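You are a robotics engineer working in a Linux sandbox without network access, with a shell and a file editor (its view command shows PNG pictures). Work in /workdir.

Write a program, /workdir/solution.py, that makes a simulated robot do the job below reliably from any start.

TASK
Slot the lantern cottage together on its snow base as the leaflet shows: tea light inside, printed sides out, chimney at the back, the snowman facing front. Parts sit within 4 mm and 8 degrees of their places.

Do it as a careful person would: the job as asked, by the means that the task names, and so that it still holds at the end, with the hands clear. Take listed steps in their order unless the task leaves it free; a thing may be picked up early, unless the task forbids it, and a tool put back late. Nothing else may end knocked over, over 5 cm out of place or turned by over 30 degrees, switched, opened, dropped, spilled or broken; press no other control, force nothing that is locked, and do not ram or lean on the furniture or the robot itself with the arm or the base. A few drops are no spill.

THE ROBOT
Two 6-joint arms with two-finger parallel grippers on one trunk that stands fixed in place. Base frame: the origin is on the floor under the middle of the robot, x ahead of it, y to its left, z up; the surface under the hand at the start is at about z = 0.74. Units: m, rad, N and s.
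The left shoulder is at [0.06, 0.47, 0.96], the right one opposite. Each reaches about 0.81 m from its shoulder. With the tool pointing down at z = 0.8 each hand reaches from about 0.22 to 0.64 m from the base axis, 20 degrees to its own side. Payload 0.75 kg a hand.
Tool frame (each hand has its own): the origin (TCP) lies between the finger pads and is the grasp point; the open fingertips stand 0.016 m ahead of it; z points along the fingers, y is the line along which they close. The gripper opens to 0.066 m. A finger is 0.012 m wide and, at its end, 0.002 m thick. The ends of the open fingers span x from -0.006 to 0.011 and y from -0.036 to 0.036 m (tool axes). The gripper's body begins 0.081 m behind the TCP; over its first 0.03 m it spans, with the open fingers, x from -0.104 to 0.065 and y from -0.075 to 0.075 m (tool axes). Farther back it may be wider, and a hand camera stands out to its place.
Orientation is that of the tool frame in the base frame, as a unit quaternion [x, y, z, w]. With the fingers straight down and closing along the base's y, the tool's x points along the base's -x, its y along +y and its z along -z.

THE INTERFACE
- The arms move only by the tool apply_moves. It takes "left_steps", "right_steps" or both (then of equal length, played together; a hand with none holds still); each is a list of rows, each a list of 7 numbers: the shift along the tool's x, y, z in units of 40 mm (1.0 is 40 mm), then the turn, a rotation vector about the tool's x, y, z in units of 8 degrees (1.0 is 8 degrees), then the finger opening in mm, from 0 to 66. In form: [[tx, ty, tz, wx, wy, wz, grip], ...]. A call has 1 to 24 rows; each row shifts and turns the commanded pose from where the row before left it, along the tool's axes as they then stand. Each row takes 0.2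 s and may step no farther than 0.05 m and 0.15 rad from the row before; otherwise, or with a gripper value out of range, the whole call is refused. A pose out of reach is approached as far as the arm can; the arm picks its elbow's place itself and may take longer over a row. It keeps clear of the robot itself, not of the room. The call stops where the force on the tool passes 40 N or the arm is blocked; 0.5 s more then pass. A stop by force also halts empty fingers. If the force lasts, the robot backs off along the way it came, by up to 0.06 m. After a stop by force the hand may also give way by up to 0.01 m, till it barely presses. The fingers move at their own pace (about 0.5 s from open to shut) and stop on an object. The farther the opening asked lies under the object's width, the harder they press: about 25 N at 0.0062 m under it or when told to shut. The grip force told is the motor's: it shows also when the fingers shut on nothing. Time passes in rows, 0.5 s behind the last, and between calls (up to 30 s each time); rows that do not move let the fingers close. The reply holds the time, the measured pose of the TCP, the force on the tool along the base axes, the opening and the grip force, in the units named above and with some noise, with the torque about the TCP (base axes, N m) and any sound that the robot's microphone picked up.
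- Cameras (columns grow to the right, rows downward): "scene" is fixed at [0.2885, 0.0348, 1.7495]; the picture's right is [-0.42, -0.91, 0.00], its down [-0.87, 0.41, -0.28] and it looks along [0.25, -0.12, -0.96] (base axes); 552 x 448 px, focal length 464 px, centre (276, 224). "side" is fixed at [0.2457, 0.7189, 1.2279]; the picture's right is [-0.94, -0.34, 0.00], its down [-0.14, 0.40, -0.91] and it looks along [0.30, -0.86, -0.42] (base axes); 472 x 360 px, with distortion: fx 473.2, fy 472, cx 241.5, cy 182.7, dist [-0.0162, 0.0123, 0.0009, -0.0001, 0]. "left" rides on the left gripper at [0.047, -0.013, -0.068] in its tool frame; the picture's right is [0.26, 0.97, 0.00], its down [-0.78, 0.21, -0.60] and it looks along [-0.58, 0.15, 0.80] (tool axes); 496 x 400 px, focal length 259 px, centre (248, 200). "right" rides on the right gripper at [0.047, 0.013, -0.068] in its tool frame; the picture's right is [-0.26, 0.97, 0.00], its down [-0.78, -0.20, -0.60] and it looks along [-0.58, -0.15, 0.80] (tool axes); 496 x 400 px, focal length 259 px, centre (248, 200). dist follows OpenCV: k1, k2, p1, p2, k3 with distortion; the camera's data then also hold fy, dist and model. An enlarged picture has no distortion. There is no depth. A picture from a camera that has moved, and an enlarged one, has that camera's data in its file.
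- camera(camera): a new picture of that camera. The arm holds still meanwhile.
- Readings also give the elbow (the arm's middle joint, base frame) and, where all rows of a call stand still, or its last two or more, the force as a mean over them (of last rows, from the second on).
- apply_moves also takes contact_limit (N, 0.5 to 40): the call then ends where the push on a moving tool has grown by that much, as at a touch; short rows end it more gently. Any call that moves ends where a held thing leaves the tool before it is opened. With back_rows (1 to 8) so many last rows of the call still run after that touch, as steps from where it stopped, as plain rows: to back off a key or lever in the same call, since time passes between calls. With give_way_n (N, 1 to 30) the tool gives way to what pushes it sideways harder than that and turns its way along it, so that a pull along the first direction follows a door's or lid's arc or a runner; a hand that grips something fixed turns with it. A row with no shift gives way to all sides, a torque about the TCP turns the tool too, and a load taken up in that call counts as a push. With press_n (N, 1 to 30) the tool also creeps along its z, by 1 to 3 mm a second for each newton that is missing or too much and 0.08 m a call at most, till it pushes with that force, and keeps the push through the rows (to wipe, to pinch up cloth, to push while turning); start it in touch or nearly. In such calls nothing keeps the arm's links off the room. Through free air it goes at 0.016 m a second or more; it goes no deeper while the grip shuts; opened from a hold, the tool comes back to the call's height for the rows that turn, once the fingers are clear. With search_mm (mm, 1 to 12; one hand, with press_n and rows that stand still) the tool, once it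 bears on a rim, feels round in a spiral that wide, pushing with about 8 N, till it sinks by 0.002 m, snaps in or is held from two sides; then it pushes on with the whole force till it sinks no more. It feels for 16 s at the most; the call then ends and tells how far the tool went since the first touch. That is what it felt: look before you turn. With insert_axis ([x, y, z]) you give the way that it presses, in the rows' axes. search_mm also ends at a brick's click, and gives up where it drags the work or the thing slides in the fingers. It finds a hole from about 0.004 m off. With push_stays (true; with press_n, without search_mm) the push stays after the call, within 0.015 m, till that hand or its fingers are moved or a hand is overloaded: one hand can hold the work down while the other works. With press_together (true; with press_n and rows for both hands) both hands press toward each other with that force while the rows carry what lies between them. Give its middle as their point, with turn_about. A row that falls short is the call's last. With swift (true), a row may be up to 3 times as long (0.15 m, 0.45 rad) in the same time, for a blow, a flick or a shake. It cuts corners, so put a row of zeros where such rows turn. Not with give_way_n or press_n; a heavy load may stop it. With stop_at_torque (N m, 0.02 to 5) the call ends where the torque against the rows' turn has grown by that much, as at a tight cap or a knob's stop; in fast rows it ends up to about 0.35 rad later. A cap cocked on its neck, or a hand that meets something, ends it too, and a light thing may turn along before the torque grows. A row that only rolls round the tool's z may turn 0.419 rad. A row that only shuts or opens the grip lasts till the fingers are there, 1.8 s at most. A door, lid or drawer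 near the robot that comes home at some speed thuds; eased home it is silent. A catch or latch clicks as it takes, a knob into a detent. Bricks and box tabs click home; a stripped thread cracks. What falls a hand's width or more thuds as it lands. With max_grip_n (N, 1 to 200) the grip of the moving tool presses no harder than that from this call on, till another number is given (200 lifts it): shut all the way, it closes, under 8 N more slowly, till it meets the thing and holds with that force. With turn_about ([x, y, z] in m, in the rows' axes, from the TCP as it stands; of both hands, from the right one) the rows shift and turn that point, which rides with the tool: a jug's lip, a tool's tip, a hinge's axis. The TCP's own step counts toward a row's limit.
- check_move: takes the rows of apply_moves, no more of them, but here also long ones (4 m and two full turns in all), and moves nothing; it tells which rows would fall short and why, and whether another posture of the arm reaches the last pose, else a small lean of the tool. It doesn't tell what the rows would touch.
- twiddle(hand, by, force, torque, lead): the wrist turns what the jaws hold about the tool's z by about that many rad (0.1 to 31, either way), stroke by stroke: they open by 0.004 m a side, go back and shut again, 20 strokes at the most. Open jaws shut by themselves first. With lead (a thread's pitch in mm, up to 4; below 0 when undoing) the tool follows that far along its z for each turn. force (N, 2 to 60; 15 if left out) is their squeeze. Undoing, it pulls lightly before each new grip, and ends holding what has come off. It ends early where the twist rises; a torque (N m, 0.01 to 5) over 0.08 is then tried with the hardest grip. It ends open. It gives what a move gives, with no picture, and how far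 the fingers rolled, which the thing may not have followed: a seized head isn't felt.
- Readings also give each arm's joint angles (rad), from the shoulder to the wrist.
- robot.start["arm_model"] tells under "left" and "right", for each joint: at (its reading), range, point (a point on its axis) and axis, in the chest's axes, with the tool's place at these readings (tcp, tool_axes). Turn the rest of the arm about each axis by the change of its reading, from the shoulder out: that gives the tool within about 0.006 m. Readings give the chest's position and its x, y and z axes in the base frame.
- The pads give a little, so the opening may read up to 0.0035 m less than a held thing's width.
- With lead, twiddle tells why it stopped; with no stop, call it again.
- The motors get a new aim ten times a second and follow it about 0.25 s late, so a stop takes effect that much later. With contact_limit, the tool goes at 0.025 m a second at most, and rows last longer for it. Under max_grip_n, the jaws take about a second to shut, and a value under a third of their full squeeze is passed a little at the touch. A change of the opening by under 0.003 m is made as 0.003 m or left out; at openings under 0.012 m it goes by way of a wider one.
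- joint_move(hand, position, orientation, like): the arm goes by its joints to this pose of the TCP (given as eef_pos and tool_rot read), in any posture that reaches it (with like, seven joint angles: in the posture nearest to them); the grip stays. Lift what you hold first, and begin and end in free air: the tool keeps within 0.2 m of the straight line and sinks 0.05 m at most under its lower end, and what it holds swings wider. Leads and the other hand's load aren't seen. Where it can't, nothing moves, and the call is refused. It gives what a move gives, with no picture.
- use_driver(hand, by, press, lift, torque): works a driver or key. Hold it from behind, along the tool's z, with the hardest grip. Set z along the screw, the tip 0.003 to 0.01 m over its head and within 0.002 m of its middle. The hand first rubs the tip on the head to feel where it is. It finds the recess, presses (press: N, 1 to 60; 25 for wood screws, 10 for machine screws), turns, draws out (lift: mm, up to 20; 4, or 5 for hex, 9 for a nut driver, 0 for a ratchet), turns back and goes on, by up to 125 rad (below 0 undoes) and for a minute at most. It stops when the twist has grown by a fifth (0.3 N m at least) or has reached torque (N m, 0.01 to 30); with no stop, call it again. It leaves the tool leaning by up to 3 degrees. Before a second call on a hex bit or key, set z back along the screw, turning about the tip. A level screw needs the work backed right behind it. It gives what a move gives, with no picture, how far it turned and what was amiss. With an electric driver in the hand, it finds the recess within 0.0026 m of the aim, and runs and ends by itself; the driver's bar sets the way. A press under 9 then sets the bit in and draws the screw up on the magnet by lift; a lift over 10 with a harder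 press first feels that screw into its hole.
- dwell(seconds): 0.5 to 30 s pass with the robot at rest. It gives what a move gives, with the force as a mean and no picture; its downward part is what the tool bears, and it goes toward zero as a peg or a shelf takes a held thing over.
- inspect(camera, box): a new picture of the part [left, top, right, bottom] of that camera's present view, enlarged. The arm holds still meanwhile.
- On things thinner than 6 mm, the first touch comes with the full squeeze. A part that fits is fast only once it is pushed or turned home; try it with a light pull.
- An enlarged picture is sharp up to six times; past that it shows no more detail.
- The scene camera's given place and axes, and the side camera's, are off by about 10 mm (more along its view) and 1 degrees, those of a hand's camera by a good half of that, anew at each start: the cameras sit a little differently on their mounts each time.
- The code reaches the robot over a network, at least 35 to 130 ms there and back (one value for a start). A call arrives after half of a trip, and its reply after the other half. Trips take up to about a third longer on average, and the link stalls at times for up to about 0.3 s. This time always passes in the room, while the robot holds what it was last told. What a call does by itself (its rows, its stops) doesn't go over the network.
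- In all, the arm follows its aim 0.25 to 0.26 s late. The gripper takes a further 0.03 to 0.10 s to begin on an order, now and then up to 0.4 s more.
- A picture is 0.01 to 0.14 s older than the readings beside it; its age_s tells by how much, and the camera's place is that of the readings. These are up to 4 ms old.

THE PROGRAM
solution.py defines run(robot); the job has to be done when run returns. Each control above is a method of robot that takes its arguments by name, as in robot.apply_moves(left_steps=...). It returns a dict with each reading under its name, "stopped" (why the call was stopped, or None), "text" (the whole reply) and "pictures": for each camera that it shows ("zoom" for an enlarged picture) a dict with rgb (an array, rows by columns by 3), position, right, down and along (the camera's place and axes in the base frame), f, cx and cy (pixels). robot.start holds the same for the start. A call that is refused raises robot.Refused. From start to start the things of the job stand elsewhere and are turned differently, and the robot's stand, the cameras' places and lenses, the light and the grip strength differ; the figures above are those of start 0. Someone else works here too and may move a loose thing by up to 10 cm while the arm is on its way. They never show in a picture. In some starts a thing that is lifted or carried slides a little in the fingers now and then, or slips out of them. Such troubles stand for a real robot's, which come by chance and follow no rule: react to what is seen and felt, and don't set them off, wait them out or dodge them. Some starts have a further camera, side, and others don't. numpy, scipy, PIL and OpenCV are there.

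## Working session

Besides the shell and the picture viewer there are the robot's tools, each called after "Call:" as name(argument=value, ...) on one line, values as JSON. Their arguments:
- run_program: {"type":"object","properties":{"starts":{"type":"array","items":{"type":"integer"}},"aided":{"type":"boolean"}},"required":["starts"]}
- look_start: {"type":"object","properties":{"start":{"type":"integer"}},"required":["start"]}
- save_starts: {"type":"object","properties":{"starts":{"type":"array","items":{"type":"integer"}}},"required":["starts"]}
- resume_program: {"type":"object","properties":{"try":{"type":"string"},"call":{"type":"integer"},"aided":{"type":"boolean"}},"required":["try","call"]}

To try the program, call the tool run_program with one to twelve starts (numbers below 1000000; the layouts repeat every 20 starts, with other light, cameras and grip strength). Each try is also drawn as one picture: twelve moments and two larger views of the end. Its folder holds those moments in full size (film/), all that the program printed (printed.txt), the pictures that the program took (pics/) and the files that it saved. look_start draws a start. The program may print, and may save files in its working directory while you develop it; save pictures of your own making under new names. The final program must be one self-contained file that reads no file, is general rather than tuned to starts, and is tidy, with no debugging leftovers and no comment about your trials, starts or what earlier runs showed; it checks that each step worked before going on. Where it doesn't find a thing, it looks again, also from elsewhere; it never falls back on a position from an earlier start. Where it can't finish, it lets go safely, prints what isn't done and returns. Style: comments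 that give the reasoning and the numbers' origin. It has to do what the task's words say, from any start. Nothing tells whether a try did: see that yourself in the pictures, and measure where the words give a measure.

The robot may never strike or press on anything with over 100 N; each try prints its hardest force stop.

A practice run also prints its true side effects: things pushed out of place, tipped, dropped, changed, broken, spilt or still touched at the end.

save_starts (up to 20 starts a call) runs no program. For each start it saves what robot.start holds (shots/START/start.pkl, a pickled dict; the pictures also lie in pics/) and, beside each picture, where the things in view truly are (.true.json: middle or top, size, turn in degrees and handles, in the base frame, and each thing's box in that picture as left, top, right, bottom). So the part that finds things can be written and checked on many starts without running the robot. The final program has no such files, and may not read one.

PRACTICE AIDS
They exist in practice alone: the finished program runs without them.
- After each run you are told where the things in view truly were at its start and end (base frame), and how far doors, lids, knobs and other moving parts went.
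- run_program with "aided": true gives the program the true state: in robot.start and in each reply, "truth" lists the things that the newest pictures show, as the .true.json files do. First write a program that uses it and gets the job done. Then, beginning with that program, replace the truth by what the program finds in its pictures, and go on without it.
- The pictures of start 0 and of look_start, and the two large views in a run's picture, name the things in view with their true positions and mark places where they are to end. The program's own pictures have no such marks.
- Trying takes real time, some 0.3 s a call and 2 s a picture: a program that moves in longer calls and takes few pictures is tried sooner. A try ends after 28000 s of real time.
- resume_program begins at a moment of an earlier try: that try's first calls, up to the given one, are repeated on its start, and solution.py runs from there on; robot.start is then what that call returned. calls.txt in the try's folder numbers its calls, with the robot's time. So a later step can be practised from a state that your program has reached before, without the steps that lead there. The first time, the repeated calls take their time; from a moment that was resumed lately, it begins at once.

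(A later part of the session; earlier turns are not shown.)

```bash
cd /workdir && cat dev/mock.py && grep -n "finger_force\|contact_force" dev/p*.py
```

```text
import sys,os,json,glob,pickle
src=open('/workdir/solution.py').read(); exec(compile(src,'solution.py','exec'))
BASES={0:(570,-40),1:(420,-40),2:(470,-90),3:(520,-40),7:(520,-140),10:(470,-140),13:(520,-40),18:(520,-40),14:(470,-90),16:(470,-90),15:(520,-90),17:(570,-40),19:(420,-90)}
def CUR(): return [l for l in ['- - - -']+TR if l[:4] in('gras','seat','slid','set_','- - ')][-1].split(' ',3)[3][:14]
class Refused(Exception): pass
class Mock:
    Refused=Refused
    def __init__(s,i):
        s.start=pickle.load(open(f'/workdir/shots/{i}/start.pkl','rb')); s.start.pop('truth',None); b=BASES.get(i,(470,-40)); s.t=0
        s.rig=Rig(s,shift(*b,750)); s.sc=Scene(s.rig); P=s.sc.parts; T={}; s.worst={}
        for f in glob.glob(f'/workdir/shots/{i}/pics/*.true.json'):
            for t in json.load(open(f))['things']: T[t['name']]=t
        for n,m in(('battery tea light','tea light'),('snowy roof','roof'),('chimney','chimney')):
            t=T[n]; p=P[m]; p.known=True; c=np.array(t['centre'])*1000-[*b,750]; rot=turn(Z_AXIS,t['yaw']+90)
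            if m=='roof': rot=turn(Y_AXIS,-t['tilt'])@rot
            if m=='chimney': rot=turn(Z_AXIS,{11:90,18:-14}.get(i,t['yaw']))@turn(Y_AXIS,{11:-90,18:-108}.get(i,t['tilt']))
            p.pose=shift(*c)@rot@shift(*-p.middle)
        s.aq={a:a.joints.copy() for a in s.rig.arms}; s.holding=None
    def reply(s):
        r=dict(t=s.t,stopped=None,text='')
        for a in s.rig.arms:
            T=a.link.forward(a.joints)[0]; q=np.zeros(7); q[a.link.used]=a.joints*DEG
            r.update({a.side+'_eef_pos':T[:3,3]/1000,a.side+'_tool_rot':Rotation.from_matrix(T[:3,:3]).as_quat(),a.side+'_joint angles':q,a.side+'_opening':a.opening/1000,a.side+'_contact_force':[0,0,0]})
        return r
    def apply_moves(s,left_steps=None,right_steps=None,**k):
        n=len(left_steps or right_steps); assert 1<=n<=24; s.t+=.2*n+.6; P=s.sc.parts
        old={a:a.link.forward(a.joints)[0] for a in s.rig.arms}; sliding=all(12<a.opening<17 and a.grip==0 for a in s.rig.arms)
        for a,rows in zip(s.rig.arms,(left_steps,right_steps)):
            held=[p for p in P.values() if p.parent is a.hand]; tree=s.sc.obstacles(held) if rows else None
            for row in rows or []:
                six=np.multiply(row[:6],[40,40,40,8,8,8]); assert np.linalg.norm(six[:3])<=50 and np.linalg.norm(six[3:])<=8.59,six
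                a.aim=a.aim@to_pose(six); q=a.link.solve(a.aim,s.aq[a]); assert q is not None,'unreachable'
                assert ((q>a.link.limits[:,0])&(q<a.link.limits[:,1])).all(),q
                s.aq[a]=q; a.joints=np.clip(a.joints,q-a.sag-FRICTION,q-a.sag+FRICTION); a.hand.pose=s.rig.reckoner.hand_at(a,a.joints); a.grip=row[6]
                if not sliding:
                    w=min(room(tree,a.hand.pose,a.wrist.shape.points()),headroom(a.hand.pose,a.wrist.shape.points()))
                    if w<12: s.worst[CUR()]=min(s.worst.get(CUR(),99),int(w))
            if not rows or sliding and a.grip==0: continue
            if a.grip>0:
                for p in held:
                    p.attach(None)
                    e=p.error()
                    if np.abs(e[:2]).max()<4 and abs(e[2])<8: p.pose=shift(z=e[2])@p.pose if p.name!='roof' else shift(p.pose[0,3]-25)@p.goals[0]
                    elif p.name=='chimney' and -.7<p.pose[2,2]<-.1: p.pose=shift(*p.pose[:2,3])@p.grounded(turn(Z_AXIS,heading(p.pose[:3,2]))@turn(Y_AXIS,90))
                    elif p.rests and p.pose[2,3]<10 and on_board(p.pose[:3,3]): p.pose=p.grounded(p.pose)
                a.opening=a.grip
            elif not held:
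                d={p:np.linalg.norm(apply(inverse(a.hand.pose)@p.pose,p.shape.points())-[0,0,8],axis=1).min() for p in P.values()}; p=min(d,key=d.get)
                if apply(a.hand.pose,[0,0,16])[2]<10 and p.name not in('tea light','chimney') or d[p]>14: a.opening=15
                else: p.attach(a.hand); a.opening={'tea light':35,'chimney':11.9}.get(p.name,2.5); a.opening+=6*(p.name=='chimney')
            for sg,t in zip((1,-1),a.tips): t.pose=shift(y=sg*a.opening/2)
        if sliding:
            d=np.mean([apply(a.link.forward(a.joints)[0],[0,0,11])-apply(old[a],[0,0,11]) for a in s.rig.arms],0); s.rig.reckoner.board=shift(*d[:2])@s.rig.reckoner.board
            for a in s.rig.arms: a.hand.pose=s.rig.reckoner.hand_at(a,a.joints)
        l,r=s.rig.arms; g=np.linalg.norm(l.hand.pose[:2,3]-r.hand.pose[:2,3])
        if g<230: s.worst['hands%d'%CALLS[0]]=round(g)
        return s.reply()
    def shot(s,side,box=None):
        a=s.rig.arms[side=='right']; d=dict(s.start['pictures'][side])
        if box: z=496/(box[2]-box[0]); d.update(f=d['f']*z,cx=(d['cx']-box[0])*z,cy=(d['cy']-box[1])*z)
        ids,o,p,c=Picture(d,a.camera).draw([b for b in s.sc.bodies(a) if b is not s.sc.core]); d['rgb']=c[ids].clip(0,255).astype('u1'); return d
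    def camera(s,camera): return dict(text='',pictures={camera:s.shot(camera)})
    def inspect(s,camera,box): return dict(text='',pictures={'zoom':s.shot(camera,box)})
i=int(sys.argv[1]); os.makedirs(f'/workdir/runs/mock{i}_',exist_ok=True); os.chdir(f'/workdir/runs/mock{i}_'); m=Mock(i); run(m)
builtins.print('layout',i,'sim',int(m.t),'close',m.worst,'maxerr',np.max([np.abs(p.error()) for p in m.sc.parts.values()],0),[l.split('[')[1][:16] for l in TR if l.startswith('slide')])
dev/p6_arm.py:143:        self.load = -readings[self.side + "_contact_force"][2]
```

```bash
cd /workdir && cat dev/p8_skills.py
```

```text
# ---------------------------------------------------------------------------------------------
# Handling the parts.
# ---------------------------------------------------------------------------------------------

MARGIN = 17.0  # kept from everything on the way: the readings' errors and the arm's lag
APPROACH = 45.0  # behind a grip, for the look before it
HOVER = 3.0  # over a slot's mouth for the last look
# After two stalls on a rim the aim is moved about, in steps that the slots' 1 mm chamfers bridge.
OFFSETS = ((0, 0), (0, 0), (0, 1.3), (0, -1.3), (1, 0), (-1, 0), (0, 2.6), (0, -2.6))
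FRONT, SIDE = (0, 30, -30, 60, -60, 90, -90), (100, 90, 75, 55, 30)  # a camera's turns toward its arm's side


class Hands:
    """What either hand can do. A step that doesn't work raises Trouble."""

    def __init__(self, scene):
        self.scene, self.rig = scene, scene.rig

    def held(self, arm):
        return [part for part in self.scene.parts.values() if part.parent is arm.hand]

    def route(self, arm, joints, goal, hull, tree, margin):
        """A way that rises as far as the things on it demand, swings over and comes down to the goal, or None."""
        reckoner = self.rig.reckoner
        here = reckoner.hand_at(arm, joints)
        leeway = max(arm.trespass(here) + 2, 0)  # a hand that was pushed into a margin has to get out again

        def clear(posture):
            pose = reckoner.hand_at(arm, posture)
            return (headroom(pose, hull) > margin + 5 and room(tree, pose, hull, margin + 1) > margin
                    and arm.trespass(pose) < leeway)

        rises = range(0, 260, 15)
        starts = {up: reckoner.joints_for(arm, shift(z=up) @ here, joints) for up in rises}
        ends = {up: arm.posture(shift(z=up) @ goal) for up in rises}
        starts, ends = ({up: posture for up, posture in own.items() if posture is not None and clear(posture)}
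                        for own in (starts, ends))
        shares = np.linspace(0, 1, 33)[1:-1][np.argsort(np.arange(1, 32) % 4 > 0, kind="stable")]  # coarse ones first
        for up, down in sorted(itertools.product(starts, ends), key=lambda pair: sum(pair) + 0.2 * max(pair)):
            if all(clear(starts[up] + (ends[down] - starts[up]) * share) for share in shares):
                path = arm.line(shift(z=up) @ here, start=joints) if up else [joints]
                path += arm.swing(path[-1], ends[down])[1:]
                return path + (arm.line(goal, start=path[-1])[1:] if down else [])
        return None

    def travel(self, arm, goal):
        """Brings a hand to a pose, with the gripper and its load clear of everything."""
        held = self.held(arm)
        tree, hull = self.scene.obstacles(held), self.scene.hull(arm, max(arm.opening, arm.grip), held)
        for margin in (MARGIN, 0.6 * MARGIN):
            path = self.route(arm, arm.joints, goal, hull, tree, margin)
            if path:
                return arm.follow(path)
        raise Trouble(f"there is no clear way for the {arm.side} arm")

    def park(self, arm):
        """Out to its own side, where it hides nothing and the other arm has room."""
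        spot = inverse(self.rig.reckoner.board) @ pointing_down(300, arm.link.shoulder[1] * 0.95, BOARD_Z + 230, 0)
        if np.linalg.norm(gap_between(arm.hand.pose, spot)[:3]) > 40:
            self.travel(arm, spot)

    def make_way(self, arm, goal):
        """Parks the other arm if this one is to work near it."""
        other = self.rig.arms[1 - arm.index]
        if (other.hand.pose[1, 3] - goal[1, 3]) * np.sign(other.link.shoulder[1]) < 270:
            self.park(other)

    def vantage(self, arm, point, height, tilt, yaws):
        """A pose from which the camera sees a point clear of the fingers, 15 degrees off the tool's axis."""
        for above, yaw in itertools.product((height, height - 30, height - 60), yaws):
            pose = shift(*point) @ turn(Z_AXIS, yaw) @ turn(Y_AXIS, -tilt) @ pointing_down(0, 0, above, 0)
            pose = pose @ shift(0.28 * (above + 68) - 47)  # the camera sits at 47 and -68 mm in the tool's frame
            if arm.posture(pose) is not None:
                return pose
        return None

    def view(self, point, height, arms, tilt=0, yaws=FRONT):
        """Brings the nearer camera over a point of the board. Returns its arm, or None if out of reach."""
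        world = apply(self.rig.reckoner.board, point)
        for arm in arms or sorted(self.rig.arms, key=lambda arm: np.linalg.norm(arm.link.shoulder - world)):
            pose = self.vantage(arm, point, height, tilt, np.multiply(yaws, -np.sign(arm.link.shoulder[1])))
            if pose is not None:
                self.make_way(arm, pose)
                arm.grip = 0 if self.held(arm) else 66
                self.travel(arm, pose)
                return arm
        return None

    def find(self, part):
        """Looks for a part, first where it was last known to be, also from the side, and then ever farther off."""
        small = part.radius < 15
        last = np.minimum(apply(part.pose, part.middle), (np.inf, np.inf, 45))  # it may have been lost in mid-air
        grid = [np.array([x, y, 0.0]) for x in (-150, -20, 90) for y in np.linspace(-300, 300, 5 if small else 3)]
        grid.sort(key=lambda spot: np.linalg.norm(spot - last))
        near = [(last, 240, 0, FRONT), (last, 200, 24, SIDE), (last, 200, 24, FRONT)]
        first = part.searches % 3  # if it has to be sought again, then from another side
        views = near[first:] + near[:first] + [(spot, 250, *way) for way in ((0, FRONT), (15, SIDE)) for spot in grid]
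        part.known, part.searches, aimed = False, part.searches + 1, False
        while views:
            spot, height, tilt, yaws = views.pop(0)
            arm = self.view(spot, height, None, tilt, yaws)
            if arm is None:
                continue
            picture = self.scene.look(arm, (), spot, 2.3 if small else 1)
            if self.scene.search(picture, arm, part):
                if aimed or picture.inside(picture.project(apply(part.pose, part.corners)), -5).all():
                    return
                views.insert(0, (apply(part.pose, part.middle), 240, 0, FRONT))  # the border cuts it off: aim at it
                part.known, aimed = False, True
        raise Hopeless(f"the {part.name} is nowhere to be seen")

    def choose(self, arm, part, targets, lift):
        """The grip and the target that the arm reaches with the most room around the gripper, or None."""
        tree, wrist = self.scene.obstacles([part]), arm.wrist.shape.points()
        hulls = self.scene.hull(arm, part.opening), self.scene.hull(arm, part.release)

        def rating(pose, hull, rise, least):
            """Room in mm, less a toll for a twisted or leaning wrist. None if the hand can't be there."""
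            fingers = min(room(tree, pose, hull, 12), 12 if headroom(pose, hull) > 0 else -1)
            body = min(room(tree, pose, wrist), headroom(pose, wrist))
            if fingers < least or body < 7:
                return None
            postures = [arm.posture(way) for way in (pose, shift(z=rise) @ pose, pose @ shift(z=-APPROACH * least))]
            if any(joints is None for joints in postures):
                return None
            roll, forearm = postures[0][5], postures[0][3]
            strain = 0.01 * (abs(roll) + abs(roll - arm.joints[5])) + 0.04 * abs(forearm) + 25 * (1 + pose[2, 2])
            return fingers + min(body, 15) + 0.2 * body - strain

        if part.parent is not None:  # it is in a hand already
            grip = inverse(part.pose)
            ratings = [rating(target @ grip, hulls[1], lift, 0) for target in targets]
            options = [(value, k) for k, value in enumerate(ratings) if value is not None and part.parent is arm.hand]
            return (grip, targets[max(options)[1]]) if options else None
        options = []
        for grip in part.grips:
            first = rating(part.world() @ grip, hulls[0], 60, 1) if (part.world() @ grip)[2, 2] < -0.75 else None
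            if first is not None:
                for target in targets:
                    last = rating(target @ grip, hulls[1], lift, 0) if (target @ grip)[2, 2] < 0.1 else None
                    if last is not None:
                        failures = sum(grip is vain for vain in part.vain)
                        options.append((first + last - 30 * failures, len(options), grip, target))
        for _, _, grip, target in sorted(options, reverse=True)[:8]:
            load = np.r_[self.scene.hull(arm, part.width), apply(inverse(grip), part.shape.points())]
            if self.route(arm, arm.posture(part.world() @ grip), shift(z=lift) @ target @ grip, load, tree, MARGIN):
                return grip, target
        return None

    def grasp(self, arm, part, grip):
        """Comes over a part, looks how it stands by now, and shuts the fingers on it."""
        self.make_way(arm, part.world())
        arm.grip = part.opening
        part.vain.append(grip)
        self.travel(arm, part.world() @ grip @ shift(z=-APPROACH))
        spread = part.spread + (part.freedom(1.5, 2) if part.loose else 0)
        if self.scene.sight(self.scene.look(arm, [part]), arm, part, spread) != "seen":
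            raise Lost(f"the {part.name} isn't where it was")
        part.vain.pop()
        goal = part.world() @ grip
        arm.follow(arm.line(goal, 10))
        miss = gap_between(arm.hand.pose, goal)
        if np.abs(miss[:2]).max() > 1.8 or abs(miss[2]) > 2.5:
            arm.settle(np.zeros(3), goal[:3, 3], 1.4, 3)
        arm.set_grip(0)
        part.attach(arm.hand)
        # The pads square it up and centre it; it keeps what they leave free.
        part.pose = part.gripped = to_pose(to_six(part.pose @ grip) * [1, 0, 1, 0, 1, 0]) @ inverse(grip)
        part.placed = False

    def draw_out(self, arm, part):
        """Lifts a part that has just been gripped. False if it sticks, and then the hand is down again.

        A plate that is drawn askew can wedge in its slot and take the board along. That load drags
        the hand off its way or shows as a force; in free air these stay under 7 mm and 7 N.
        """
        start = arm.hand.pose
        path = arm.line(shift(z=30) @ start, 8)
        arm.strive(path)
        if part.loose or np.linalg.norm(gap_between(shift(z=30) @ start, arm.hand.pose)[:3]) < 9 and arm.load < 14:
            arm.learn_sag(path)
            return True
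        arm.strive(arm.line(shift(z=RACK_DEPTH + HOVER) @ start, 4))
        if self.lower(arm, np.zeros(3), start[2, 3], TAB / 2):
            return False
        part.knocked = True  # it has come down on the rim, so it was out after all
        arm.strive(arm.line(shift(z=30) @ start, 8))
        return True

    def take(self, arm, part, grip):
        """Lifts a part out of its rack or off the board, and sees how it sits in the fingers."""
        if part.parent is None:
            if len(part.vain) > 9:
                raise Hopeless(f"the {part.name} can't be picked up")
            self.grasp(arm, part, grip)
            stood = part.world()
            if not self.draw_out(arm, part):
                self.let_go(arm, part)
                self.rig.reckoner.doubt_board(3, 0.5)
                part.pose = stood
                part.vain.append(grip)
                raise Trouble(f"the {part.name} sticks in its slot")
        self.check_hold(arm, part, fresh=True)

    def free(self, arm):
        """Takes a hand up and off whatever it is at.

        Fingers that have only just shut open again; a held part is given up only if the hand stays
        jammed with it. A stop by force halts the fingers too, so it can take several goes.
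        """
        opening = arm.grip or min(arm.opening + 14, 66)
        for go in range(7):
            for part in self.held(arm) if go > 1 else ():
                part.attach(None)
                part.known = False
            try:
                if not self.held(arm) and arm.opening < opening - 3:
                    arm.set_grip(opening, max_grip_n=1)  # this takes the squeeze off even if they are halted
                if not self.held(arm):
                    arm.set_grip(opening, max_grip_n=200)
                arm.relax()
                if arm.hand.pose[2, 3] < 140:  # any higher, it is over the finished cottage
                    self.back_off(arm)
                return
            except Trouble as trouble:
                print(trouble)
                if not isinstance(trouble, Stopped):
                    return

    def withdraw(self):
        """Frees the hands after a trouble, the lower first: while it is jammed, no move of the other gets through."""
        for arm in sorted(self.rig.arms, key=lambda arm: arm.hand.pose[2, 3]):
            self.free(arm)
        if self.rig.stops > 15:
            raise Hopeless("the arms keep running into things")

    def recover(self, part, lost):
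        """After a trouble with a part: frees the hands, and sees whether it is still held."""
        self.withdraw()
        for arm in self.rig.arms:
            if part.parent is arm.hand:
                try:
                    self.check_hold(arm, part, fresh=True)
                    lost = False
                except Lost:
                    arm.set_grip(66)
                    part.attach(None)
                    lost = True
        part.known = part.known and not lost

    def check_hold(self, arm, part, point=None, fresh=False):
        """Measures the held part, with a close look at a point if one is given.

        It may slide and turn between the pads; across them it stays as first seen.
        """
        carry, pads = adjoint(inverse(part.pose)), shift(z=FINGERTIP / 2)
        sigmas = [1.5, 0.3, 2, 0.4, 1.5, 0.5] if fresh else [1.5, 0.15, 2, 0.2, 2 + 2 * part.knocked, 0.2]
        slips = [np.eye(4), shift(*arm.hand.pose[2, :3] * -6)]
        slips += [pads @ turn(Y_AXIS, angle) @ inverse(pads) for angle in (5, -5) if part.knocked]
        picture = self.scene.look(arm, [part], point, 1 if point is None else part.zoom)
        found, expected = self.scene.measure(picture, arm, part, [slip @ part.pose for slip in slips],
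                                             carry @ np.diag(np.square(sigmas)) @ carry.T)
        part.knocked = False
        if not part.loose:  # it can slide down, but a rise is the fit's error beyond the 1.5 mm of the grip's own
            rise = apply(inverse(part.gripped) @ part.pose, part.lead)[2] - part.lead[2]
            part.pose = part.pose @ shift(z=min(1.5 - rise, 0))
        # The opening tells of a wide part; a plate is no thicker than the pads give.
        if not (abs(arm.opening - part.width + 1.5) < 3.5 if part.width > 6 else found > min(0.35 * expected, 14)):
            raise Lost(f"the {part.name} isn't in the hand")

    def let_go(self, arm, part):
        """Opens the fingers, first easing the push on a part that bears on something, and backs off."""
        if not part.drop:
            arm.relax()
        arm.set_grip(part.release)
        part.attach(None)
        self.back_off(arm)

    def back_off(self, arm):
        arm.follow(arm.line(shift(z=50) @ arm.hand.pose, 14))

    def lower(self, arm, point, floor, reach):
        """Sinks the hand until a point of it is at the floor or stalls. True if within reach of the floor."""
        def left():
            return apply(arm.hand.pose, point)[2] - floor

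        owed = 0.0  # commanded but not gone, which presses with about 1.5 N a mm
        while left() > 1 and owed < (3 if left() < reach else 6):
            before = left()
            step = min(before + 1.5, 9 if owed < 3 else 3)
            arm.sink(point, step)
            owed = max(owed + step - (before - left()), 0)
        return left() < reach

    def ease_in(self, arm, point, gate, floor):
        """Sinks a point of the hand through a gate with hardly a push. False if it stalls on the rim."""
        def depth():
            return gate - apply(arm.hand.pose, point)[2]

        arm.dip(point, 3.2 - depth())
        for short_of in (-0.8, -0.8, 2.6):  # the shoulder may stick at first; on the rim it gets one push only
            if depth() < short_of:
                arm.dip(point, 2.2)
        if 1.7 < depth() < gate - floor - 1.5:  # a chamfer lets it go 1.3 mm in vain
            arm.sink(point, gate - floor - depth())
        return depth() > 2.6

    def feel_depth(self, arm, part, beside):
        """Touches down beside a slot, to feel how deep the held plate sits in the fingers."""
        point = apply(part.pose, part.lead)
        arm.settle(point, beside + (HOVER + 3) * Z_AXIS, 1.5, 2)
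        self.lower(arm, point, beside[2] - TAB, 0)
        felt = shift(z=beside[2] - apply(arm.hand.pose, point)[2]) @ part.world()
        part.pose = part.gripped = inverse(arm.hand.pose) @ felt

    def seat(self, arm, part, place, gates):
        """Lowers the held part through the gates until it sits at the place, and lets go."""
        def above(height):
            return shift(z=height) @ place.world() @ inverse(part.pose)

        def check_support():
            if isinstance(place.parent, Part) and not self.scene.check(arm, place.parent, covered=True):
                raise Trouble(f"the {place.parent.name} has left its place")

        def lift(height):
            rise = height + HOVER + 4 - apply(part.world(), part.lead)[2]
            if part.drop:
                arm.dip(apply(part.pose, part.lead), -rise - 2)
            else:
                arm.strive(arm.line(shift(z=rise) @ arm.hand.pose, 4))

        self.make_way(arm, place.world())
        wall = "wall" in part.name
        entry = max(gates[0], GABLE[1][1] * wall)  # a wall must first pass the gables
        self.travel(arm, above(entry + 13))
        self.check_hold(arm, part)
        check_support()
        path = arm.line(above(entry + HOVER + 3), 6)
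        if entry > gates[0]:
            path += arm.line(above(gates[0] + HOVER + 3), 8, path[-1])[1:]
        arm.follow(path)
        for gate, stop in zip(gates, [gate + HOVER + 3 for gate in gates[1:]] + [part.drop]):
            for attempt, offset in enumerate(OFFSETS):
                for _ in range(3):  # the hand turns with the part if that has turned in the fingers
                    mouth = apply(place.world(), part.lead + gate * Z_AXIS)
                    # The look takes in the part's near corner, too.
                    self.check_hold(arm, part, mouth + (arm.camera.world()[:3, 3] - mouth) * [0.3, 0.3, 0])
                    if abs(to_six(inverse(place.world()) @ part.world())[3]) < 2.5:
                        break
                    arm.follow(arm.line(above(gate + HOVER + 3), 4))
                point, way = apply(part.pose, part.lead), gate - stop
                arm.settle(point, apply(place.world(), part.lead + (*offset, gate + HOVER)), 0.6 if part.drop else 0.8)
                # A plate that stalls on the rim may read as 4 mm deep, so it has to get 6 mm in.
                if (self.ease_in(arm, point, mouth[2], mouth[2] - way) if part.drop
                        else self.lower(arm, point, mouth[2] - way, max(min(way - 6, way / 2), 2.5))):
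                    break
                part.knocked = True
                lift(mouth[2])
                if attempt % 3 == 0 and gate <= RACK_DEPTH and not part.loose:  # a wall keeps between the gables
                    self.feel_depth(arm, part, apply(place.world(), part.lead + (5 if wall else -5, 0, gate)))
                    lift(mouth[2])
                check_support()
            else:
                raise Trouble(f"the {part.name} doesn't go in")
        self.stand(arm, part, place.world())

    def stand(self, arm, part, target):
        """Lets go of a part that sits at the target; a plate that isn't as it should lean is tipped so first."""
        target = target @ turn(Y_AXIS, -part.slant)
        if not part.loose and abs(to_six(inverse(target) @ part.world())[4]) > 1.2:
            lifted = shift(z=part.world()[2, 3] - target[2, 3] + 0.5)
            arm.strive(arm.line(lifted @ target @ inverse(part.pose), 3))
        self.let_go(arm, part)
        part.pose, part.spread = target, np.diag(np.square(SLOTTED))

    def set_down(self, arm, part, target):
        """Puts the held part down on a free place of the board."""
        self.make_way(arm, target)
        self.travel(arm, shift(z=20) @ target @ inverse(part.pose))
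        self.check_hold(arm, part)
        arm.follow(arm.line(shift(z=5) @ target @ inverse(part.pose), 6))
        self.lower(arm, np.zeros(3), arm.hand.pose[2, 3] - headroom(part.world(), part.corners), 3)
        self.let_go(arm, part)
        part.known = False  # it is to be seen afresh how it came to rest

    def rack_grip(self, arm, move):
        """Where this hand holds the board while it slides: at one of the racks, clear of the parts."""
        options, hull = [], self.scene.hull(arm, 30)
        everything = self.scene.obstacles([self.scene.board])
        for name, (x, y, width) in RACKS.items():
            if y * arm.link.shoulder[1] < 0:
                continue
            part = self.scene.parts[name]
            others = everything if part.placed else self.scene.obstacles([self.scene.board, part])
            for yaw, lean in itertools.product((90, -90), (0, 12, 24)):
                tips = shift(x, y + np.sign(y) * width / 4 * (lean > 0), 4) @ turn(X_AXIS, -lean * np.sign(y))
                grip = tips @ pointing_down(0, 0, FINGERTIP, yaw)
                postures = [arm.posture(place @ grip @ shift(z=-back))
                            for place in (np.eye(4), move) for back in (0, 90)]
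                if all(joints is not None for joints in postures):
                    space = min(room(others, grip, hull), room(everything, grip, arm.wrist.shape.points()), 18)
                    # Racks far apart steer best, and near the board's middle line they twist it least.
                    liking = abs(y) / 40 - abs(x + 20) / 50 - lean / 8 - abs(postures[0][5]) / 100
                    if space > 4:
                        options.append((space + liking, len(options), grip))
        if not options:
            raise Trouble(f"the {arm.side} hand reaches no rack to slide the board by")
        return max(options)[2]

    def slide(self, goal):
        """Slides the board to a pose in the base frame, with a rack in each hand."""
        reckoner, arms = self.rig.reckoner, self.rig.arms
        if any(self.held(arm) for arm in arms):
            raise Trouble("a hand isn't free to slide the board")
        grips = {arm: self.rack_grip(arm, inverse(reckoner.board) @ goal) for arm in arms}
        for arm in sorted(arms, key=lambda arm: abs(arm.hand.pose[1, 3])):  # the one over the middle first
            arm.grip = 32
            self.travel(arm, grips[arm] @ shift(z=-75))
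            self.scene.look(arm)
        self.rig.together({arm: arm.line(grips[arm] @ shift(z=-12), 14) for arm in arms})
        self.rig.together({arm: arm.line(grips[arm], 4) for arm in arms})
        self.rig.set_grips(0)
        holds = {arm: arm.hand.pose.copy() for arm in arms}

        def moved():
            """How the board has moved, as the fingertips tell."""
            (a, b), (c, d) = ([apply(pose, [0, 0, FINGERTIP - 5]) for pose in poses]
                              for poses in (holds.values(), [arm.hand.pose for arm in arms]))
            rot = turn(Z_AXIS, wrap(heading(d - c) - heading(b - a)))
            return shift(*((c + d) / 2 - apply(rot, (a + b) / 2))[:2]) @ rot

        # The soft joints trail their aims under the board's drag, so each leg leads by what the last lacked.
        whole = gap_between(np.eye(4), inverse(reckoner.board) @ goal) * [1, 1, 0, 0, 0, 1]
        legs = int(np.linalg.norm(whole[:2]) / 80) + 1
        leads = {arm: arm.sag.copy() for arm in arms}
        paths = {arm: [arm.joints] for arm in arms}
        try:
            for leg in range(legs + 2):
                shares = np.linspace(min(leg / legs, 1), min((leg + 1) / legs, 1), 8 if leg < legs else 4)[1:]
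                rows = {}
                for arm in arms:
                    path = paths[arm] = paths[arm][-1:]
                    for share in shares:
                        path.append(reckoner.joints_for(arm, to_pose(whole * share) @ holds[arm], path[-1]))
                        if path[-1] is None:
                            raise Trouble(f"the {arm.side} arm can't follow the board")
                    lag = arm.lag()
                    rows[arm] = arm.rows_to([arm.link.forward(joints + lag + (leads[arm] - lag) * min(k / 3, 1))[0]
                                             for k, joints in enumerate(path) if k])
                self.rig.play(rows)
                for arm in arms:
                    leads[arm] = arm.sag + np.clip(leads[arm] - arm.sag + 0.6 * (paths[arm][-1] - arm.joints), -6, 6)
                if leg >= legs - 1 and np.abs(to_six(moved()) - whole).max() < 6:
                    break
        finally:
            self.rig.play({arm: arm.rows_to([arm.link.forward(arm.joints + arm.sag)[0]] * 2) for arm in arms})
            reckoner.board = reckoner.board @ moved()
            reckoner.doubt_board(4, 0.7)
            self.rig.set_grips(32)
            self.rig.together({arm: arm.line(arm.hand.pose @ shift(z=-85), 16) for arm in arms})
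        for arm in arms:
            self.scene.look(arm)
```

```bash
cd /workdir && grep -n "finger_force" dev/*.py; cat dev/hooks.py; cat dev/p6_arm.py
```

```text
dev/hooks.py:69:def _upd2(s,r): _upd(s,r); s.force=np.array(r[s.side+'_contact_force']); s.ff=r[s.side+'_finger_force']

# ===== development hooks =====
import pickle, copy, traceback, time, os, builtins
np.set_printoptions(precision=1,suppress=True,linewidth=200)
TIMES={}; LOG=[]; CALLS=[0]; NOW=[0]; TR=[]; BRIEF=[]; JOB=[None]; TRUTH=[None]
def tr(*a): TR.append(' '.join(map(str,a)))
def brief(*a): tr('***',*a); BRIEF.append(f'c{CALLS[0]} '+' '.join(map(str,a)))
def _overlay(pic,fit):
    im=np.ascontiguousarray(pic.rgb).copy()
    for m in fit.matches:
        if 1:
            uv=pic.traced(*m[:3])[1]; miss=fit.misses(*m[:4])[2]
            for u,e,s in zip(uv,miss,m[4]):
                cv2.circle(im,tuple(np.rint(u).astype(int)),1,(0,255,0) if abs(e)<1.5 and s>.25 else (255,0,255),-1)
    return im
def _state(scene):
    return dict(reck=copy.deepcopy(scene.reckoner.__dict__),base=scene.base.pose.copy(),
      parts={n:(p.pose.copy(),p.parent.name if p.parent else None,p.known,p.placed,p.spread.copy()) for n,p in scene.parts.items()},
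      arms={a.side:dict(joints=a.joints.copy(),hand=a.hand.pose.copy(),mount=a.camera.pose.copy(),opening=a.opening,aim=a.aim.copy(),sag=a.sag.copy(),grip=a.grip,reading=a.reading.copy()) for a in scene.rig.arms})
_Fit=Fit; LAST=[None]
class Fit(_Fit):
    def __init__(s,*a,**k): _Fit.__init__(s,*a,**k); LAST[0]=s
def _log(scene,arm,picture,st,im,**k):
    LOG.append(dict(side=arm.side,pic=dict(rgb=picture.rgb,f=picture.f,cx=picture.centre[0]+.5,cy=picture.centre[1]+.5),state=st,after=_state(scene),overlay=im,call=CALLS[0],truth=TRUTH[0],home=JOB[0].rig.home if JOB[0] else None,**k)); return len(LOG)-1
_reg=Scene.register
def _register(self,arm,picture,unsure=(),tries=2):
    st=_state(self); before=arm.hand.pose.copy(); ok=_reg(self,arm,picture,unsure,tries); f=LAST[0]
    i=_log(self,arm,picture,st,_overlay(picture,f),ok=ok,blunt=[n for n,p in self.parts.items() if p in unsure])
    fx=[b for b in self.things() if not b.rides_on(arm.hand)]
    tr(f'  #{i} c{CALLS[0]} {arm.side[0]} z{picture.f/259.2:.1f}','ok' if ok else 'FAIL','%.2f/%d'%f.support(fx),'dh',to_six(inverse(before)@arm.hand.pose))
    if not ok and tries>1: brief('regfail',i)
    return ok
Scene.register=_register
_meas=Scene.measure
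def _measure(self,picture,arm,part,guesses,spread):
    if LOG[-1]['pic']['rgb'] is not picture.rgb:
        i=_log(self,arm,picture,_state(self),np.ascontiguousarray(picture.rgb).copy()); tr(f'  #{i} c{CALLS[0]} {arm.side[0]} z{picture.f/259.2:.1f}')
    elif not TR[-1].startswith('  #'): tr('  #')
    before=part.pose.copy(); r=_meas(self,picture,arm,part,guesses,spread); e=LOG[-1]
    e['measure']=dict(part=part.name,guesses=guesses,spread=spread); e['after']=_state(self)
    for b,pl,w,s in picture.marks(self.bodies(arm)):
        if b is part:
            _,uv,nm=picture.traced(b,pl,w); off,sc=picture.seek(uv,nm,s,3)
            for u,o,q in zip(uv,off,sc): cv2.circle(e['overlay'],tuple(np.rint(u).astype(int)),1,(0,255,255) if abs(o)<1.5 and q>.25 else (255,128,0),-1)
    TR[-1]+=' | '+part.name+' %.2f/%d '%(r[0]/max(r[1],1),r[0])+('' if r[0] else f'(of {r[1]}) ')+str(to_six(inverse(before)@part.pose))
    return r
Scene.measure=_measure
_search=Scene.search
def _search2(self,picture,arm,part):
    st=_state(self); r=_search(self,picture,arm,part); im=np.ascontiguousarray(picture.rgb).copy()
    if r:
        for b,pl,w,s in picture.marks(self.bodies(arm)):
            if b is part:
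                for u in picture.traced(b,pl,w)[1]: cv2.circle(im,tuple(np.rint(u).astype(int)),1,(255,255,0),-1)
    i=_log(self,arm,picture,st,im); tr(f'  #{i} c{CALLS[0]} search',part.name,r,apply(part.pose,part.middle),part.pose[:3,2].round(2).tolist(),round(heading(part.pose[:3,0]))); return r
Scene.search=_search2
def _trace(cls,name,show=lambda s,a,r:'',before=None):
    old=getattr(cls,name)
    def new(self,*a,**k):
        if before: tr(f'{name} c{CALLS[0]} t{NOW[0]:.0f}',before(self,a))
        try: r=old(self,*a,**k)
        except Trouble as e:
            if not hasattr(e,'told'): e.told=1; brief(name,'TROUBLE',e)
            raise
        if show: tr(f'  {name} c{CALLS[0]}',show(self,a,r))
        return r
    setattr(cls,name,new)
_upd=Arm.update
def _upd2(s,r): _upd(s,r); s.force=np.array(r[s.side+'_contact_force']); s.ff=r[s.side+'_finger_force']
Arm.update=_upd2
_settle=Arm.settle
def _settle2(s,point,place,*a,**k):
    ms=[]; f=s.aim_at
    def g(*x,**y): f(*x,**y); ms.append(place-apply(s.hand.pose,point))
    s.aim_at=g
    try: r=_settle(s,point,place,*a,**k)
    finally: del s.aim_at
    tr(f'  settle c{CALLS[0]}',r,*ms); return r
Arm.settle=_settle2
_trace(Arm,'sink',lambda s,a,r:f'{a[1]:.1f} -> {apply(s.hand.pose,a[0])} F {s.force}')
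_trace(Arm,'dip',lambda s,a,r:f'{a[1]:.1f} -> {apply(s.hand.pose,a[0])} F {s.force}')
_trace(Arm,'set_grip',lambda s,a,r:f'{s.side[0]} {a[0]} -> {s.opening:.1f} ff {s.ff}')
_trace(Hands,'travel',lambda s,a,r:f'{a[0].side[0]} to {a[1][:3,3]} err {gap_between(a[1],a[0].hand.pose)} t{NOW[0]:.0f}')
_trace(Hands,'grasp',None,lambda s,a:a[1].name+' lean %.0f'%(np.arccos(-(a[1].world()@a[2])[2,2])/DEG))
_trace(Hands,'seat',None,lambda s,a:a[1].name+f' {a[2].world()[:3,3]}')
_trace(Hands,'set_down',None,lambda s,a:a[1].name+f' {a[2][:3,3]}')
_trace(Hands,'let_go',None,lambda s,a:f'err {a[1].error()}')
_trace(Hands,'feel_depth',lambda s,a,r:f'{a[1].pose[:3,3]}',lambda s,a:f'{a[1].pose[:3,3]}')
_trace(Hands,'find',None,lambda s,a:a[0].name)
_trace(Hands,'slide',lambda s,a,r:f'board {to_six(s.rig.reckoner.board)}',lambda s,a:f'{to_six(a[0])}')
_trace(Scene,'calibrate',lambda s,a,r:f'{r} {a[0].camera.pose[:3,3]}')
_trace(Part,'sits',lambda s,a,r:f'{s.name} {r} {s.error()}')
_trace(Job,'review',lambda s,a,r:f'{r}',lambda s,a:'')
_trace(Hands,'recover',None,lambda s,a:f'{a[0].name} lost={a[1]}')
_draw=Hands.draw_out; PROVOKED=set()
def _draw2(s,arm,part):
    line=arm.line; start=arm.hand.pose.copy(); n=[0]; strive=arm.strive
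    provoke=PROVOKE and int(s.rig.robot.start['left_eef_pos'][0]*1e4)%2==0 and part.name in('snowman','fence') and part.name not in PROVOKED
    def line2(goal,*a,**k):
        n[0]+=1
        if provoke and n[0]==1: PROVOKED.add(part.name); p=part.world()[:3,3]; sg=1 if part.name=='fence' else -1; tilt=shift(*p)@turn(Y_AXIS,7*sg)@shift(*-p); a=line(tilt@start,3); return a+line(shift(z=30)@tilt@start,8,a[-1])[1:]
        return line(goal,*a,**k)
    def strive2(path):
        strive(path); tr(f'  draw c{CALLS[0]}',gap_between(start,arm.hand.pose),arm.force,'ff',arm.ff)
    arm.line=line2; arm.strive=strive2
    try: r=_draw(s,arm,part)
    finally: del arm.line,arm.strive
    if n[0]>1 or provoke: brief('DRAW',part.name,n[0],r,provoke)
    return r
Hands.draw_out=_draw2
PROVOKE=False
_build=Job.build
def _build2(s):
    try: _build(s)
    except Exception: tr(traceback.format_exc()); raise
Job.build=_build2
_trace(Job,'locate_board',lambda s,a,r:f'{to_six(s.rig.reckoner.board)}')
_snap=Scene.snap
def _snap2(self,arm,*a,**k):
    p=_snap(self,arm,*a,**k); return p
def print(*a): brief('PRINT',*a)
_init=Job.__init__
def _init2(s,*a): _init(s,*a); JOB[0]=s
Job.__init__=_init2
class Counted:
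    def __init__(s,robot): s._r=robot; s.start=robot.start; s.Refused=robot.Refused
    def __getattr__(s,n):
        f=getattr(s._r,n)
        def g(**k):
            CALLS[0]+=1; t=time.time(); r=f(**k); TIMES[n]=TIMES.get(n,0)+time.time()-t; NOW[0]=r.get('t',NOW[0])
            if NOW[0]>1150 and n=='camera': raise RuntimeError('time cap')
            if r.get('truth'): TRUTH[0]=r['truth']
            if r.get('stopped'): brief('STOPPED',r['stopped'])
            snd=[l for l in r['text'].split('\n') if 'sound' in l.lower() or 'heard' in l.lower()]
            if snd: brief('SOUND',snd)
            return r
        return g
_run=run
def run(robot):
    t=time.time(); t0=time.process_time()
    try: _run(Counted(robot))
    except Exception as e:
        tr(traceback.format_exc()); brief('EXC',repr(e))
        try:
            for c in ('left','right','scene'): robot.camera(camera=c)
        except Exception: pass
    pickle.dump(LOG,open('log.pkl','wb')); open('trace.txt','w').write('\n'.join(TR)+'\n')
    builtins.print('; '.join(BRIEF)[-700:])
    builtins.print({k:int(v) for k,v in TIMES.items()},'placed',sum(p.placed for p in JOB[0].parts.values()),'real',int(time.time()-t),'cpu',int(time.process_time()-t0),'sim',int(NOW[0]),'calls',CALLS[0],'pics',len(LOG))
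# ---------------------------------------------------------------------------------------------
# Where the hands truly are. The readings are off by some millimetres and degrees, smoothly with
# the posture, so a Kalman filter learns an error for each joint along with the board's pose.
# ---------------------------------------------------------------------------------------------

def adjoint(pose):
    """Carries a small shift and turn from a pose's own axes into those it is given in."""
    rot, out = pose[:3, :3], np.zeros((6, 6))
    out[:3, :3] = out[3:, 3:] = rot
    out[:3, 3:] = np.cross(pose[:3, 3], rot.T).T * DEG
    return out


class Reckoner:
    """The state: the board's pose, then for each arm six joint errors and the tool's offset."""

    def __init__(self, board):
        self.board = board
        self.errors, self.offsets = [np.zeros(6), np.zeros(6)], [np.eye(4), np.eye(4)]
        self.seen_at = [None, None]
        # In mm and degrees: the fixed cameras are off by about 10 mm and 1 degree, the fingertips by 2 to 6 degrees.
        self.cov = np.diag(np.square([15, 15, 8, 0.4, 0.4, 2] + [1, 1, 1.5, 2, 2, 2, 2, 2, 2, 1, 1, 1] * 2))

    def hand_at(self, arm, joints):
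        """The hand's pose on the board when the joints read so."""
        return inverse(self.board) @ arm.link.forward(joints + self.errors[arm.index])[0] @ self.offsets[arm.index]

    def joints_for(self, arm, pose, near):
        """What the joints must read for the hand to have this pose on the board, or None."""
        errors = self.errors[arm.index]
        joints = arm.link.solve(self.board @ pose @ inverse(self.offsets[arm.index]), near + errors)
        return None if joints is None else joints - errors

    def expect(self, arm):
        """How the hand's pose depends on the state, the state's spread here, and the pose's spread."""
        first, last = 6 + 12 * arm.index, self.seen_at[arm.index]
        cov = self.cov.copy()
        if last is not None:  # the errors change by about a hundredth of the joints' travel
            drift = min(0.008 * np.linalg.norm(arm.joints - last), 0.5) * np.array([0.3, 0.5, 0.7, 1, 1, 1])
            cov[first:first + 6, first:first + 6] += np.diag(drift ** 2)
        tool, slopes = arm.link.forward(arm.joints)
        rows = np.zeros((6, len(cov)))
        rows[:, :6] = -adjoint(inverse(arm.hand.pose))
        rows[:, first:first + 6] = np.kron(np.eye(2), tool[:3, :3].T) @ slopes
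        rows[:, first + 6:first + 12] = np.eye(6)
        return rows, cov, rows @ cov @ rows.T + np.diag(np.square([0.4, 0.4, 0.4, 0.1, 0.1, 0.1]))

    def learn(self, arm, expectation, change, spread):
        """Takes over what a fit found: a change of the hand's pose, and the spread that is left."""
        rows, cov, before = expectation
        gain = cov @ rows.T @ np.linalg.inv(before)
        step = (gain @ change).reshape(-1, 6)
        self.cov = cov - gain @ (before - spread) @ gain.T
        self.board = self.board @ to_pose(step[0])
        for k in (0, 1):
            self.errors[k] = self.errors[k] + step[1 + 2 * k]
            self.offsets[k] = self.offsets[k] @ to_pose(step[2 + 2 * k])
        self.seen_at[arm.index] = arm.joints.copy()

    def doubt_board(self, mm, degrees):
        """The board may have moved by about this much."""
        self.cov[:6, :6] += np.diag(np.square([mm, mm, 0, 0, 0, degrees]))


# ---------------------------------------------------------------------------------------------
# Moving. Friction lets each joint rest anywhere in a band around its aim, so the aim is set
# ahead by half that band in the direction in which the joint is to go.
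# ---------------------------------------------------------------------------------------------

FRICTION = np.array([0.16, 0.75, 0.25, 0.12, 0.15, 0.2])  # half the band, degrees, from the readings
STRETCH = 592.0  # shoulder to wrist: 606 mm with a straight elbow, less a margin for the errors
WRIST = (0.0, 0.0, -200.0)  # where the last three axes meet, in the tool's frame
TRUNK_FRONT, TRUNK_TOP = 175.0, 990.0  # base frame: what check_move allows, and 15 mm more
LEAN_BACK = -32.0  # of the shoulder joint: any more, and the elbow sweeps round behind the arm and into the wall
WALL_SIDE = 578.0  # the room's wall is 600 mm to the right of where the base is found; less a margin


class Trouble(Exception):
    """Something didn't work; the step may be tried afresh."""


class Lost(Trouble):
    """A part isn't where it was believed to be."""


class Stopped(Trouble):
    """The robot has cut a move short."""


class Hopeless(Exception):
    """Trying again would be of no use."""


def read_pose(readings, side):
    rot = Rotation.from_quat(readings[side + "_tool_rot"]).as_matrix()
    return frame(rot, 1000 * np.array(readings[side + "_eef_pos"]))


def camera_pose(data):
    return squared_up(frame(np.c_[data["right"], data["down"], data["along"]], 1000 * np.array(data["position"])))


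def eased(gap, pace):
    """Shares of a way, one for each row of at most pace (mm) and 7.8 degrees.

    They start and end slowly, so that the joints don't overshoot.
    """
    least = max(np.linalg.norm(gap[:3]) / pace, np.linalg.norm(gap[3:]) / 7.8)
    middles = np.arange(max(2, np.ceil(min(1.6 * least, least + 3)))) + 0.5
    speeds = np.minimum(np.minimum(middles, middles[::-1]), 3)
    return np.r_[0, np.cumsum(speeds)] / speeds.sum()


class Arm:
    """One arm. Its hand's pose is on the board; its aim and its reading are in the base frame."""

    def __init__(self, rig, side):
        start = rig.robot.start
        self.rig, self.side, self.index = rig, side, ("left", "right").index(side)
        chest = squared_up(frame(np.array(start["chest axes"]).T, 1000 * np.array(start["chest position"])))
        self.link = Linkage(start["arm_model"][side], chest)
        self.aim = read_pose(start, side)  # the commanded pose, from which the next row starts
        self.sag = np.array([0, -0.5, 0, 0, 0, 0])  # the middle of the friction band; it is learnt
        self.ways = None  # in which direction each joint goes along the latest path
        self.grip = 66.0
        self.hand = Node(name=side + " hand")
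        self.camera = Node(inverse(self.aim) @ camera_pose(start["pictures"][side]), self.hand)
        self.tips = [Node(parent=self.hand, shape=finger_shape(s, FINGER[:2]), sharp=False) for s in (1, -1)]
        self.roots, self.screens = ([Node(parent=tip, shape=finger_shape(s, sections), sharp=False)
                                     for s, tip in zip((1, -1), self.tips)] for sections in (FINGER[1:], SCREEN))
        self.wrist = Node(parent=self.hand, shape=wrist_shape(), sharp=False)
        self.update(start)

    def update(self, readings):
        self.reading = read_pose(readings, self.side)
        # The joints are told to 0.1 degrees; the tool's pose, told to 0.1 mm, refines them.
        coarse = np.array(readings[self.side + "_joint angles"])[self.link.used] / DEG
        tool, slopes = self.link.forward(coarse)
        weights = np.array([0.4, 0.4, 0.4, 0.5, 0.5, 0.5])
        self.joints = coarse + np.linalg.lstsq(np.r_[slopes * weights[:, None], np.eye(6)], np.r_[
            gap_between(tool, self.reading) * weights, np.zeros(6)], rcond=None)[0]
        self.opening = 1000 * readings[self.side + "_opening"]
        self.load = -readings[self.side + "_contact_force"][2]
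        for sign, tip in zip((1, -1), self.tips):
            tip.pose = shift(y=sign * self.opening / 2)
        self.hand.pose = self.rig.reckoner.hand_at(self, self.joints)

    def trespass(self, pose):
        """How far the wrist would be inside the margin of the room's wall, or of the trunk, which halts it."""
        x, y, z = apply(self.rig.reckoner.board @ pose, np.r_[self.wrist.shape.points(), [WRIST]]).T
        return max(np.minimum(TRUNK_FRONT - x, TRUNK_TOP - z).max(), self.rig.home[1, 3] - WALL_SIDE - y.min())

    def posture(self, pose):
        """The joints for a pose on the board with the elbow up and the wrist unflipped, or None."""
        world = self.rig.reckoner.board @ pose
        reach = apply(world, WRIST) - self.link.shoulder
        if not 200 < np.linalg.norm(reach) < STRETCH or self.trespass(pose) > 0:
            return None
        guess = np.array([heading(reach) * self.link.axes[0, 2], 25, 75, 0, 80, 0])
        guess[5] = min(range(-150, 151, 60), key=lambda roll: np.linalg.norm(
            gap_between(self.link.forward(np.r_[guess[:5], roll])[0], world)[3:]))
        joints = self.rig.reckoner.joints_for(self, pose, guess)
        if joints is None:
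            return None
        joints[5] = wrap(joints[5])
        low, high = self.link.limits.T
        sound = joints[1] > LEAN_BACK and joints[4] > 20
        return joints if sound and (joints > low + 5).all() and (joints < high - 5).all() else None

    def line(self, goal, pace=20, start=None):
        """The joints along a straight way to a pose on the board."""
        path = [self.joints if start is None else start]
        begin = self.rig.reckoner.hand_at(self, path[0])
        gap = gap_between(begin, goal)
        for share in eased(gap, pace)[1:]:
            path.append(self.rig.reckoner.joints_for(self, moved_by(begin, gap * share), path[-1]))
            if path[-1] is None:
                raise Trouble(f"the {self.side} arm can't reach")
        return path

    def swing(self, start, end):
        """The joints along an even way between two postures, well within the 50 mm that a row may go."""
        poses = [self.link.forward(start + (end - start) * s)[0] for s in np.linspace(0, 1, 9)]
        longest = np.max([np.abs(gap_between(a, b)) for a, b in zip(poses, poses[1:])], 0)
        return [start + (end - start) * s for s in eased(8 * longest, 38)]

    def aims_along(self, path):
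        """The poses to command for a path. The first only takes up the friction."""
        ways = np.diff(path, axis=0)
        self.ways = np.sign(ways) * (np.abs(ways).sum(0) > 0.03)
        leads = self.sag + FRICTION * np.r_[self.ways[:1], self.ways]
        return [self.link.forward(joints + lead)[0] for joints, lead in zip(path, leads)]

    def rows_to(self, aims):
        """The rows that lead the commanded pose through the aims."""
        rows = []
        for aim in aims:
            gap = gap_between(self.aim, aim)
            parts = int(max(np.linalg.norm(gap[:3]) / 48, np.linalg.norm(gap[3:]) / 8.3)) + 1
            for _ in range(parts):
                after = moved_by(self.aim, gap / parts)
                rows.append([*(to_six(inverse(self.aim) @ after) / [40, 40, 40, 8, 8, 8]).tolist(), self.grip])
                self.aim = after
        return rows

    def lag(self):
        """How far each joint trails its aim."""
        aimed = self.link.solve(self.aim, self.joints)
        return self.sag if aimed is None else aimed - self.joints

    def learn_sag(self, path):
        """After a path through free air, the joints' lag tells where their friction bands lie."""
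        lag, ways = self.lag(), self.ways[-1]
        moved = (self.joints - path[max(len(path) - 6, 0)]) * ways > 0.15
        self.sag = np.where(moved, 0.4 * self.sag + 0.6 * (lag - FRICTION * ways), self.sag)
        self.sag = np.clip(self.sag, lag - FRICTION, lag + FRICTION)

    def follow(self, path):
        self.rig.together({self: path})

    def strive(self, path):
        """Follows a path on which something may hold the hand back."""
        self.rig.play({self: self.rows_to(self.aims_along(path))})

    def aim_at(self, postures):
        """Commands these joint angles as they are, a row for each."""
        self.rig.play({self: self.rows_to([self.link.forward(joints)[0] for joints in postures])})

    def set_grip(self, opening, **options):
        self.grip = float(opening)
        self.rig.play({self: self.rows_to([self.aim] * 2)}, **options)

    def nudged(self, joints, point, place):
        """The joints that bring a point of the hand to a place nearby, with three joints alone.

        Joints that stay put add no friction errors. Shoulder, elbow and forearm follow small
        steps best; where the forearm has too short a lever, the arm's first joint stands in.
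        """
        joints = joints.copy()
        for _ in range(2):
            spots = [apply(self.rig.reckoner.hand_at(self, joints + step), point)
                     for step in np.r_[np.zeros((1, 6)), 0.1 * np.eye(6)]]
            slopes = (np.array(spots[1:]) - spots[0]).T / 0.1
            used = [1, 2, 3] if np.linalg.svd(slopes[:, 1:4])[1][-1] > 1.8 else [0, 1, 2]  # mm a degree
            joints[used] += np.linalg.solve(slopes[:, used], place - spots[0])
        return joints

    def settle(self, point, place, slack, tries=6):
        """Brings a point of the hand down to a place, within about slack sideways.

        Friction makes like strokes miss alike, so the stroke is repeated and trimmed by the mean miss.
        The joints take a run-up each time, or a small trim would be lost in their friction.
        """
        rest, target = self.nudged(self.joints, point, place), np.array(place, float)
        run_up = self.nudged(rest, point, target + 7 * Z_AXIS) - rest
        run_up = np.copysign(np.maximum(np.abs(run_up), [0, 0, 0.3, 0.7, 0, 0]), run_up)
        lead = FRICTION * np.sign(run_up) * (np.abs(run_up) > 0.01)
        target[2] += 1.5  # the soft joints let it sag, and it mustn't touch yet
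        for stroke in range(tries):
            end = self.nudged(rest, point, target) + self.sag
            self.aim_at([end + offset for offset in (run_up + lead, run_up + lead, 0.4 * run_up - lead, -lead)])
            miss = place - apply(self.hand.pose, point)
            if np.abs(miss[:2]).max() < slack + 0.1 * stroke and abs(miss[2]) < 1.8:
                return True
            target += np.clip(miss, -3.5, 3.5) * max(1 / (stroke + 1), 0.45)
            target[2] = max(target[2], place[2] - 3.5)  # if it stays higher still, it bears on something
        return False

    def sink(self, point, depth):
        """Carries on downward from the commanded pose, so that the joints keep their lag."""
        spot, lag = apply(self.hand.pose, point), self.lag()
        self.aim_at([self.nudged(self.joints, point, spot - share * depth * Z_AXIS) + lag
                     for share in np.linspace(0, 1, int(depth / 3.1) + 2)[1:]])

    def dip(self, point, depth):
        """Goes down, or up, by the shoulder alone. The other joints stay put, so a point keeps its line."""
        step, lag = np.eye(6)[1], self.lag().copy()
        rate = (apply(self.rig.reckoner.hand_at(self, self.joints + step), point) - apply(self.hand.pose, point))[2]
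        way = np.sign(-depth / rate)
        lag[1] = self.sag[1] + way * max(way * (lag[1] - self.sag[1]), FRICTION[1])
        self.aim_at([self.joints + lag - share * depth / rate * step
                     for share in np.linspace(0, 1, int(abs(depth) / 2.5) + 2)[1:]])

    def relax(self):
        """Takes the push off whatever the hand holds or touches."""
        self.aim_at([self.joints + self.sag] * 2)


class Rig:
    """The robot's calls, with the arms' state kept up to date."""

    def __init__(self, robot, board):
        self.robot, self.reckoner = robot, Reckoner(board)
        self.home = board  # where the board lay at first
        self.stops = 0
        self.arms = self.left, self.right = Arm(self, "left"), Arm(self, "right")

    def together(self, paths):
        """Moves each arm along its path of joint angles through free air, and checks that it arrived."""
        self.play({arm: arm.rows_to(arm.aims_along(path)) for arm, path in paths.items()})
        for arm, path in paths.items():
            if np.linalg.norm((arm.link.forward(path[-1])[0] - arm.reading)[:3, 3]) > 16:  # sag explains 10 mm
                raise Trouble(f"the {arm.side} hand didn't get there")
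            arm.learn_sag(path)

    def set_grips(self, opening):
        for arm in self.arms:
            arm.grip = float(opening)
        self.play({arm: arm.rows_to([arm.aim] * 3) for arm in self.arms})

    def play(self, rows, **options):
        """Sends each arm's rows; the one with fewer holds still at its end."""
        longest = max(len(own) for own in rows.values())
        steps = {arm.side + "_steps": own + [[0.0] * 6 + [arm.grip]] * (longest - len(own))
                 for arm, own in rows.items()}
        calls = -(-longest // 24)  # a call takes 24 rows at most
        for chunk in np.array_split(np.arange(longest), calls):
            try:
                reply = self.robot.apply_moves(
                    **{key: own[chunk[0]:chunk[-1] + 1] for key, own in steps.items()}, **options)
            except self.robot.Refused as refusal:
                stopped = f"refused: {refusal}"
            else:
                stopped = reply["stopped"]
                for arm in self.arms:
                    arm.update(reply)
            if stopped:
                for arm in rows:
                    arm.aim = arm.reading
                self.stops += 1
                self.reckoner.doubt_board(8, 2)  # such a force is enough to shift it
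                raise Stopped(f"the move was stopped: {stopped}")
```

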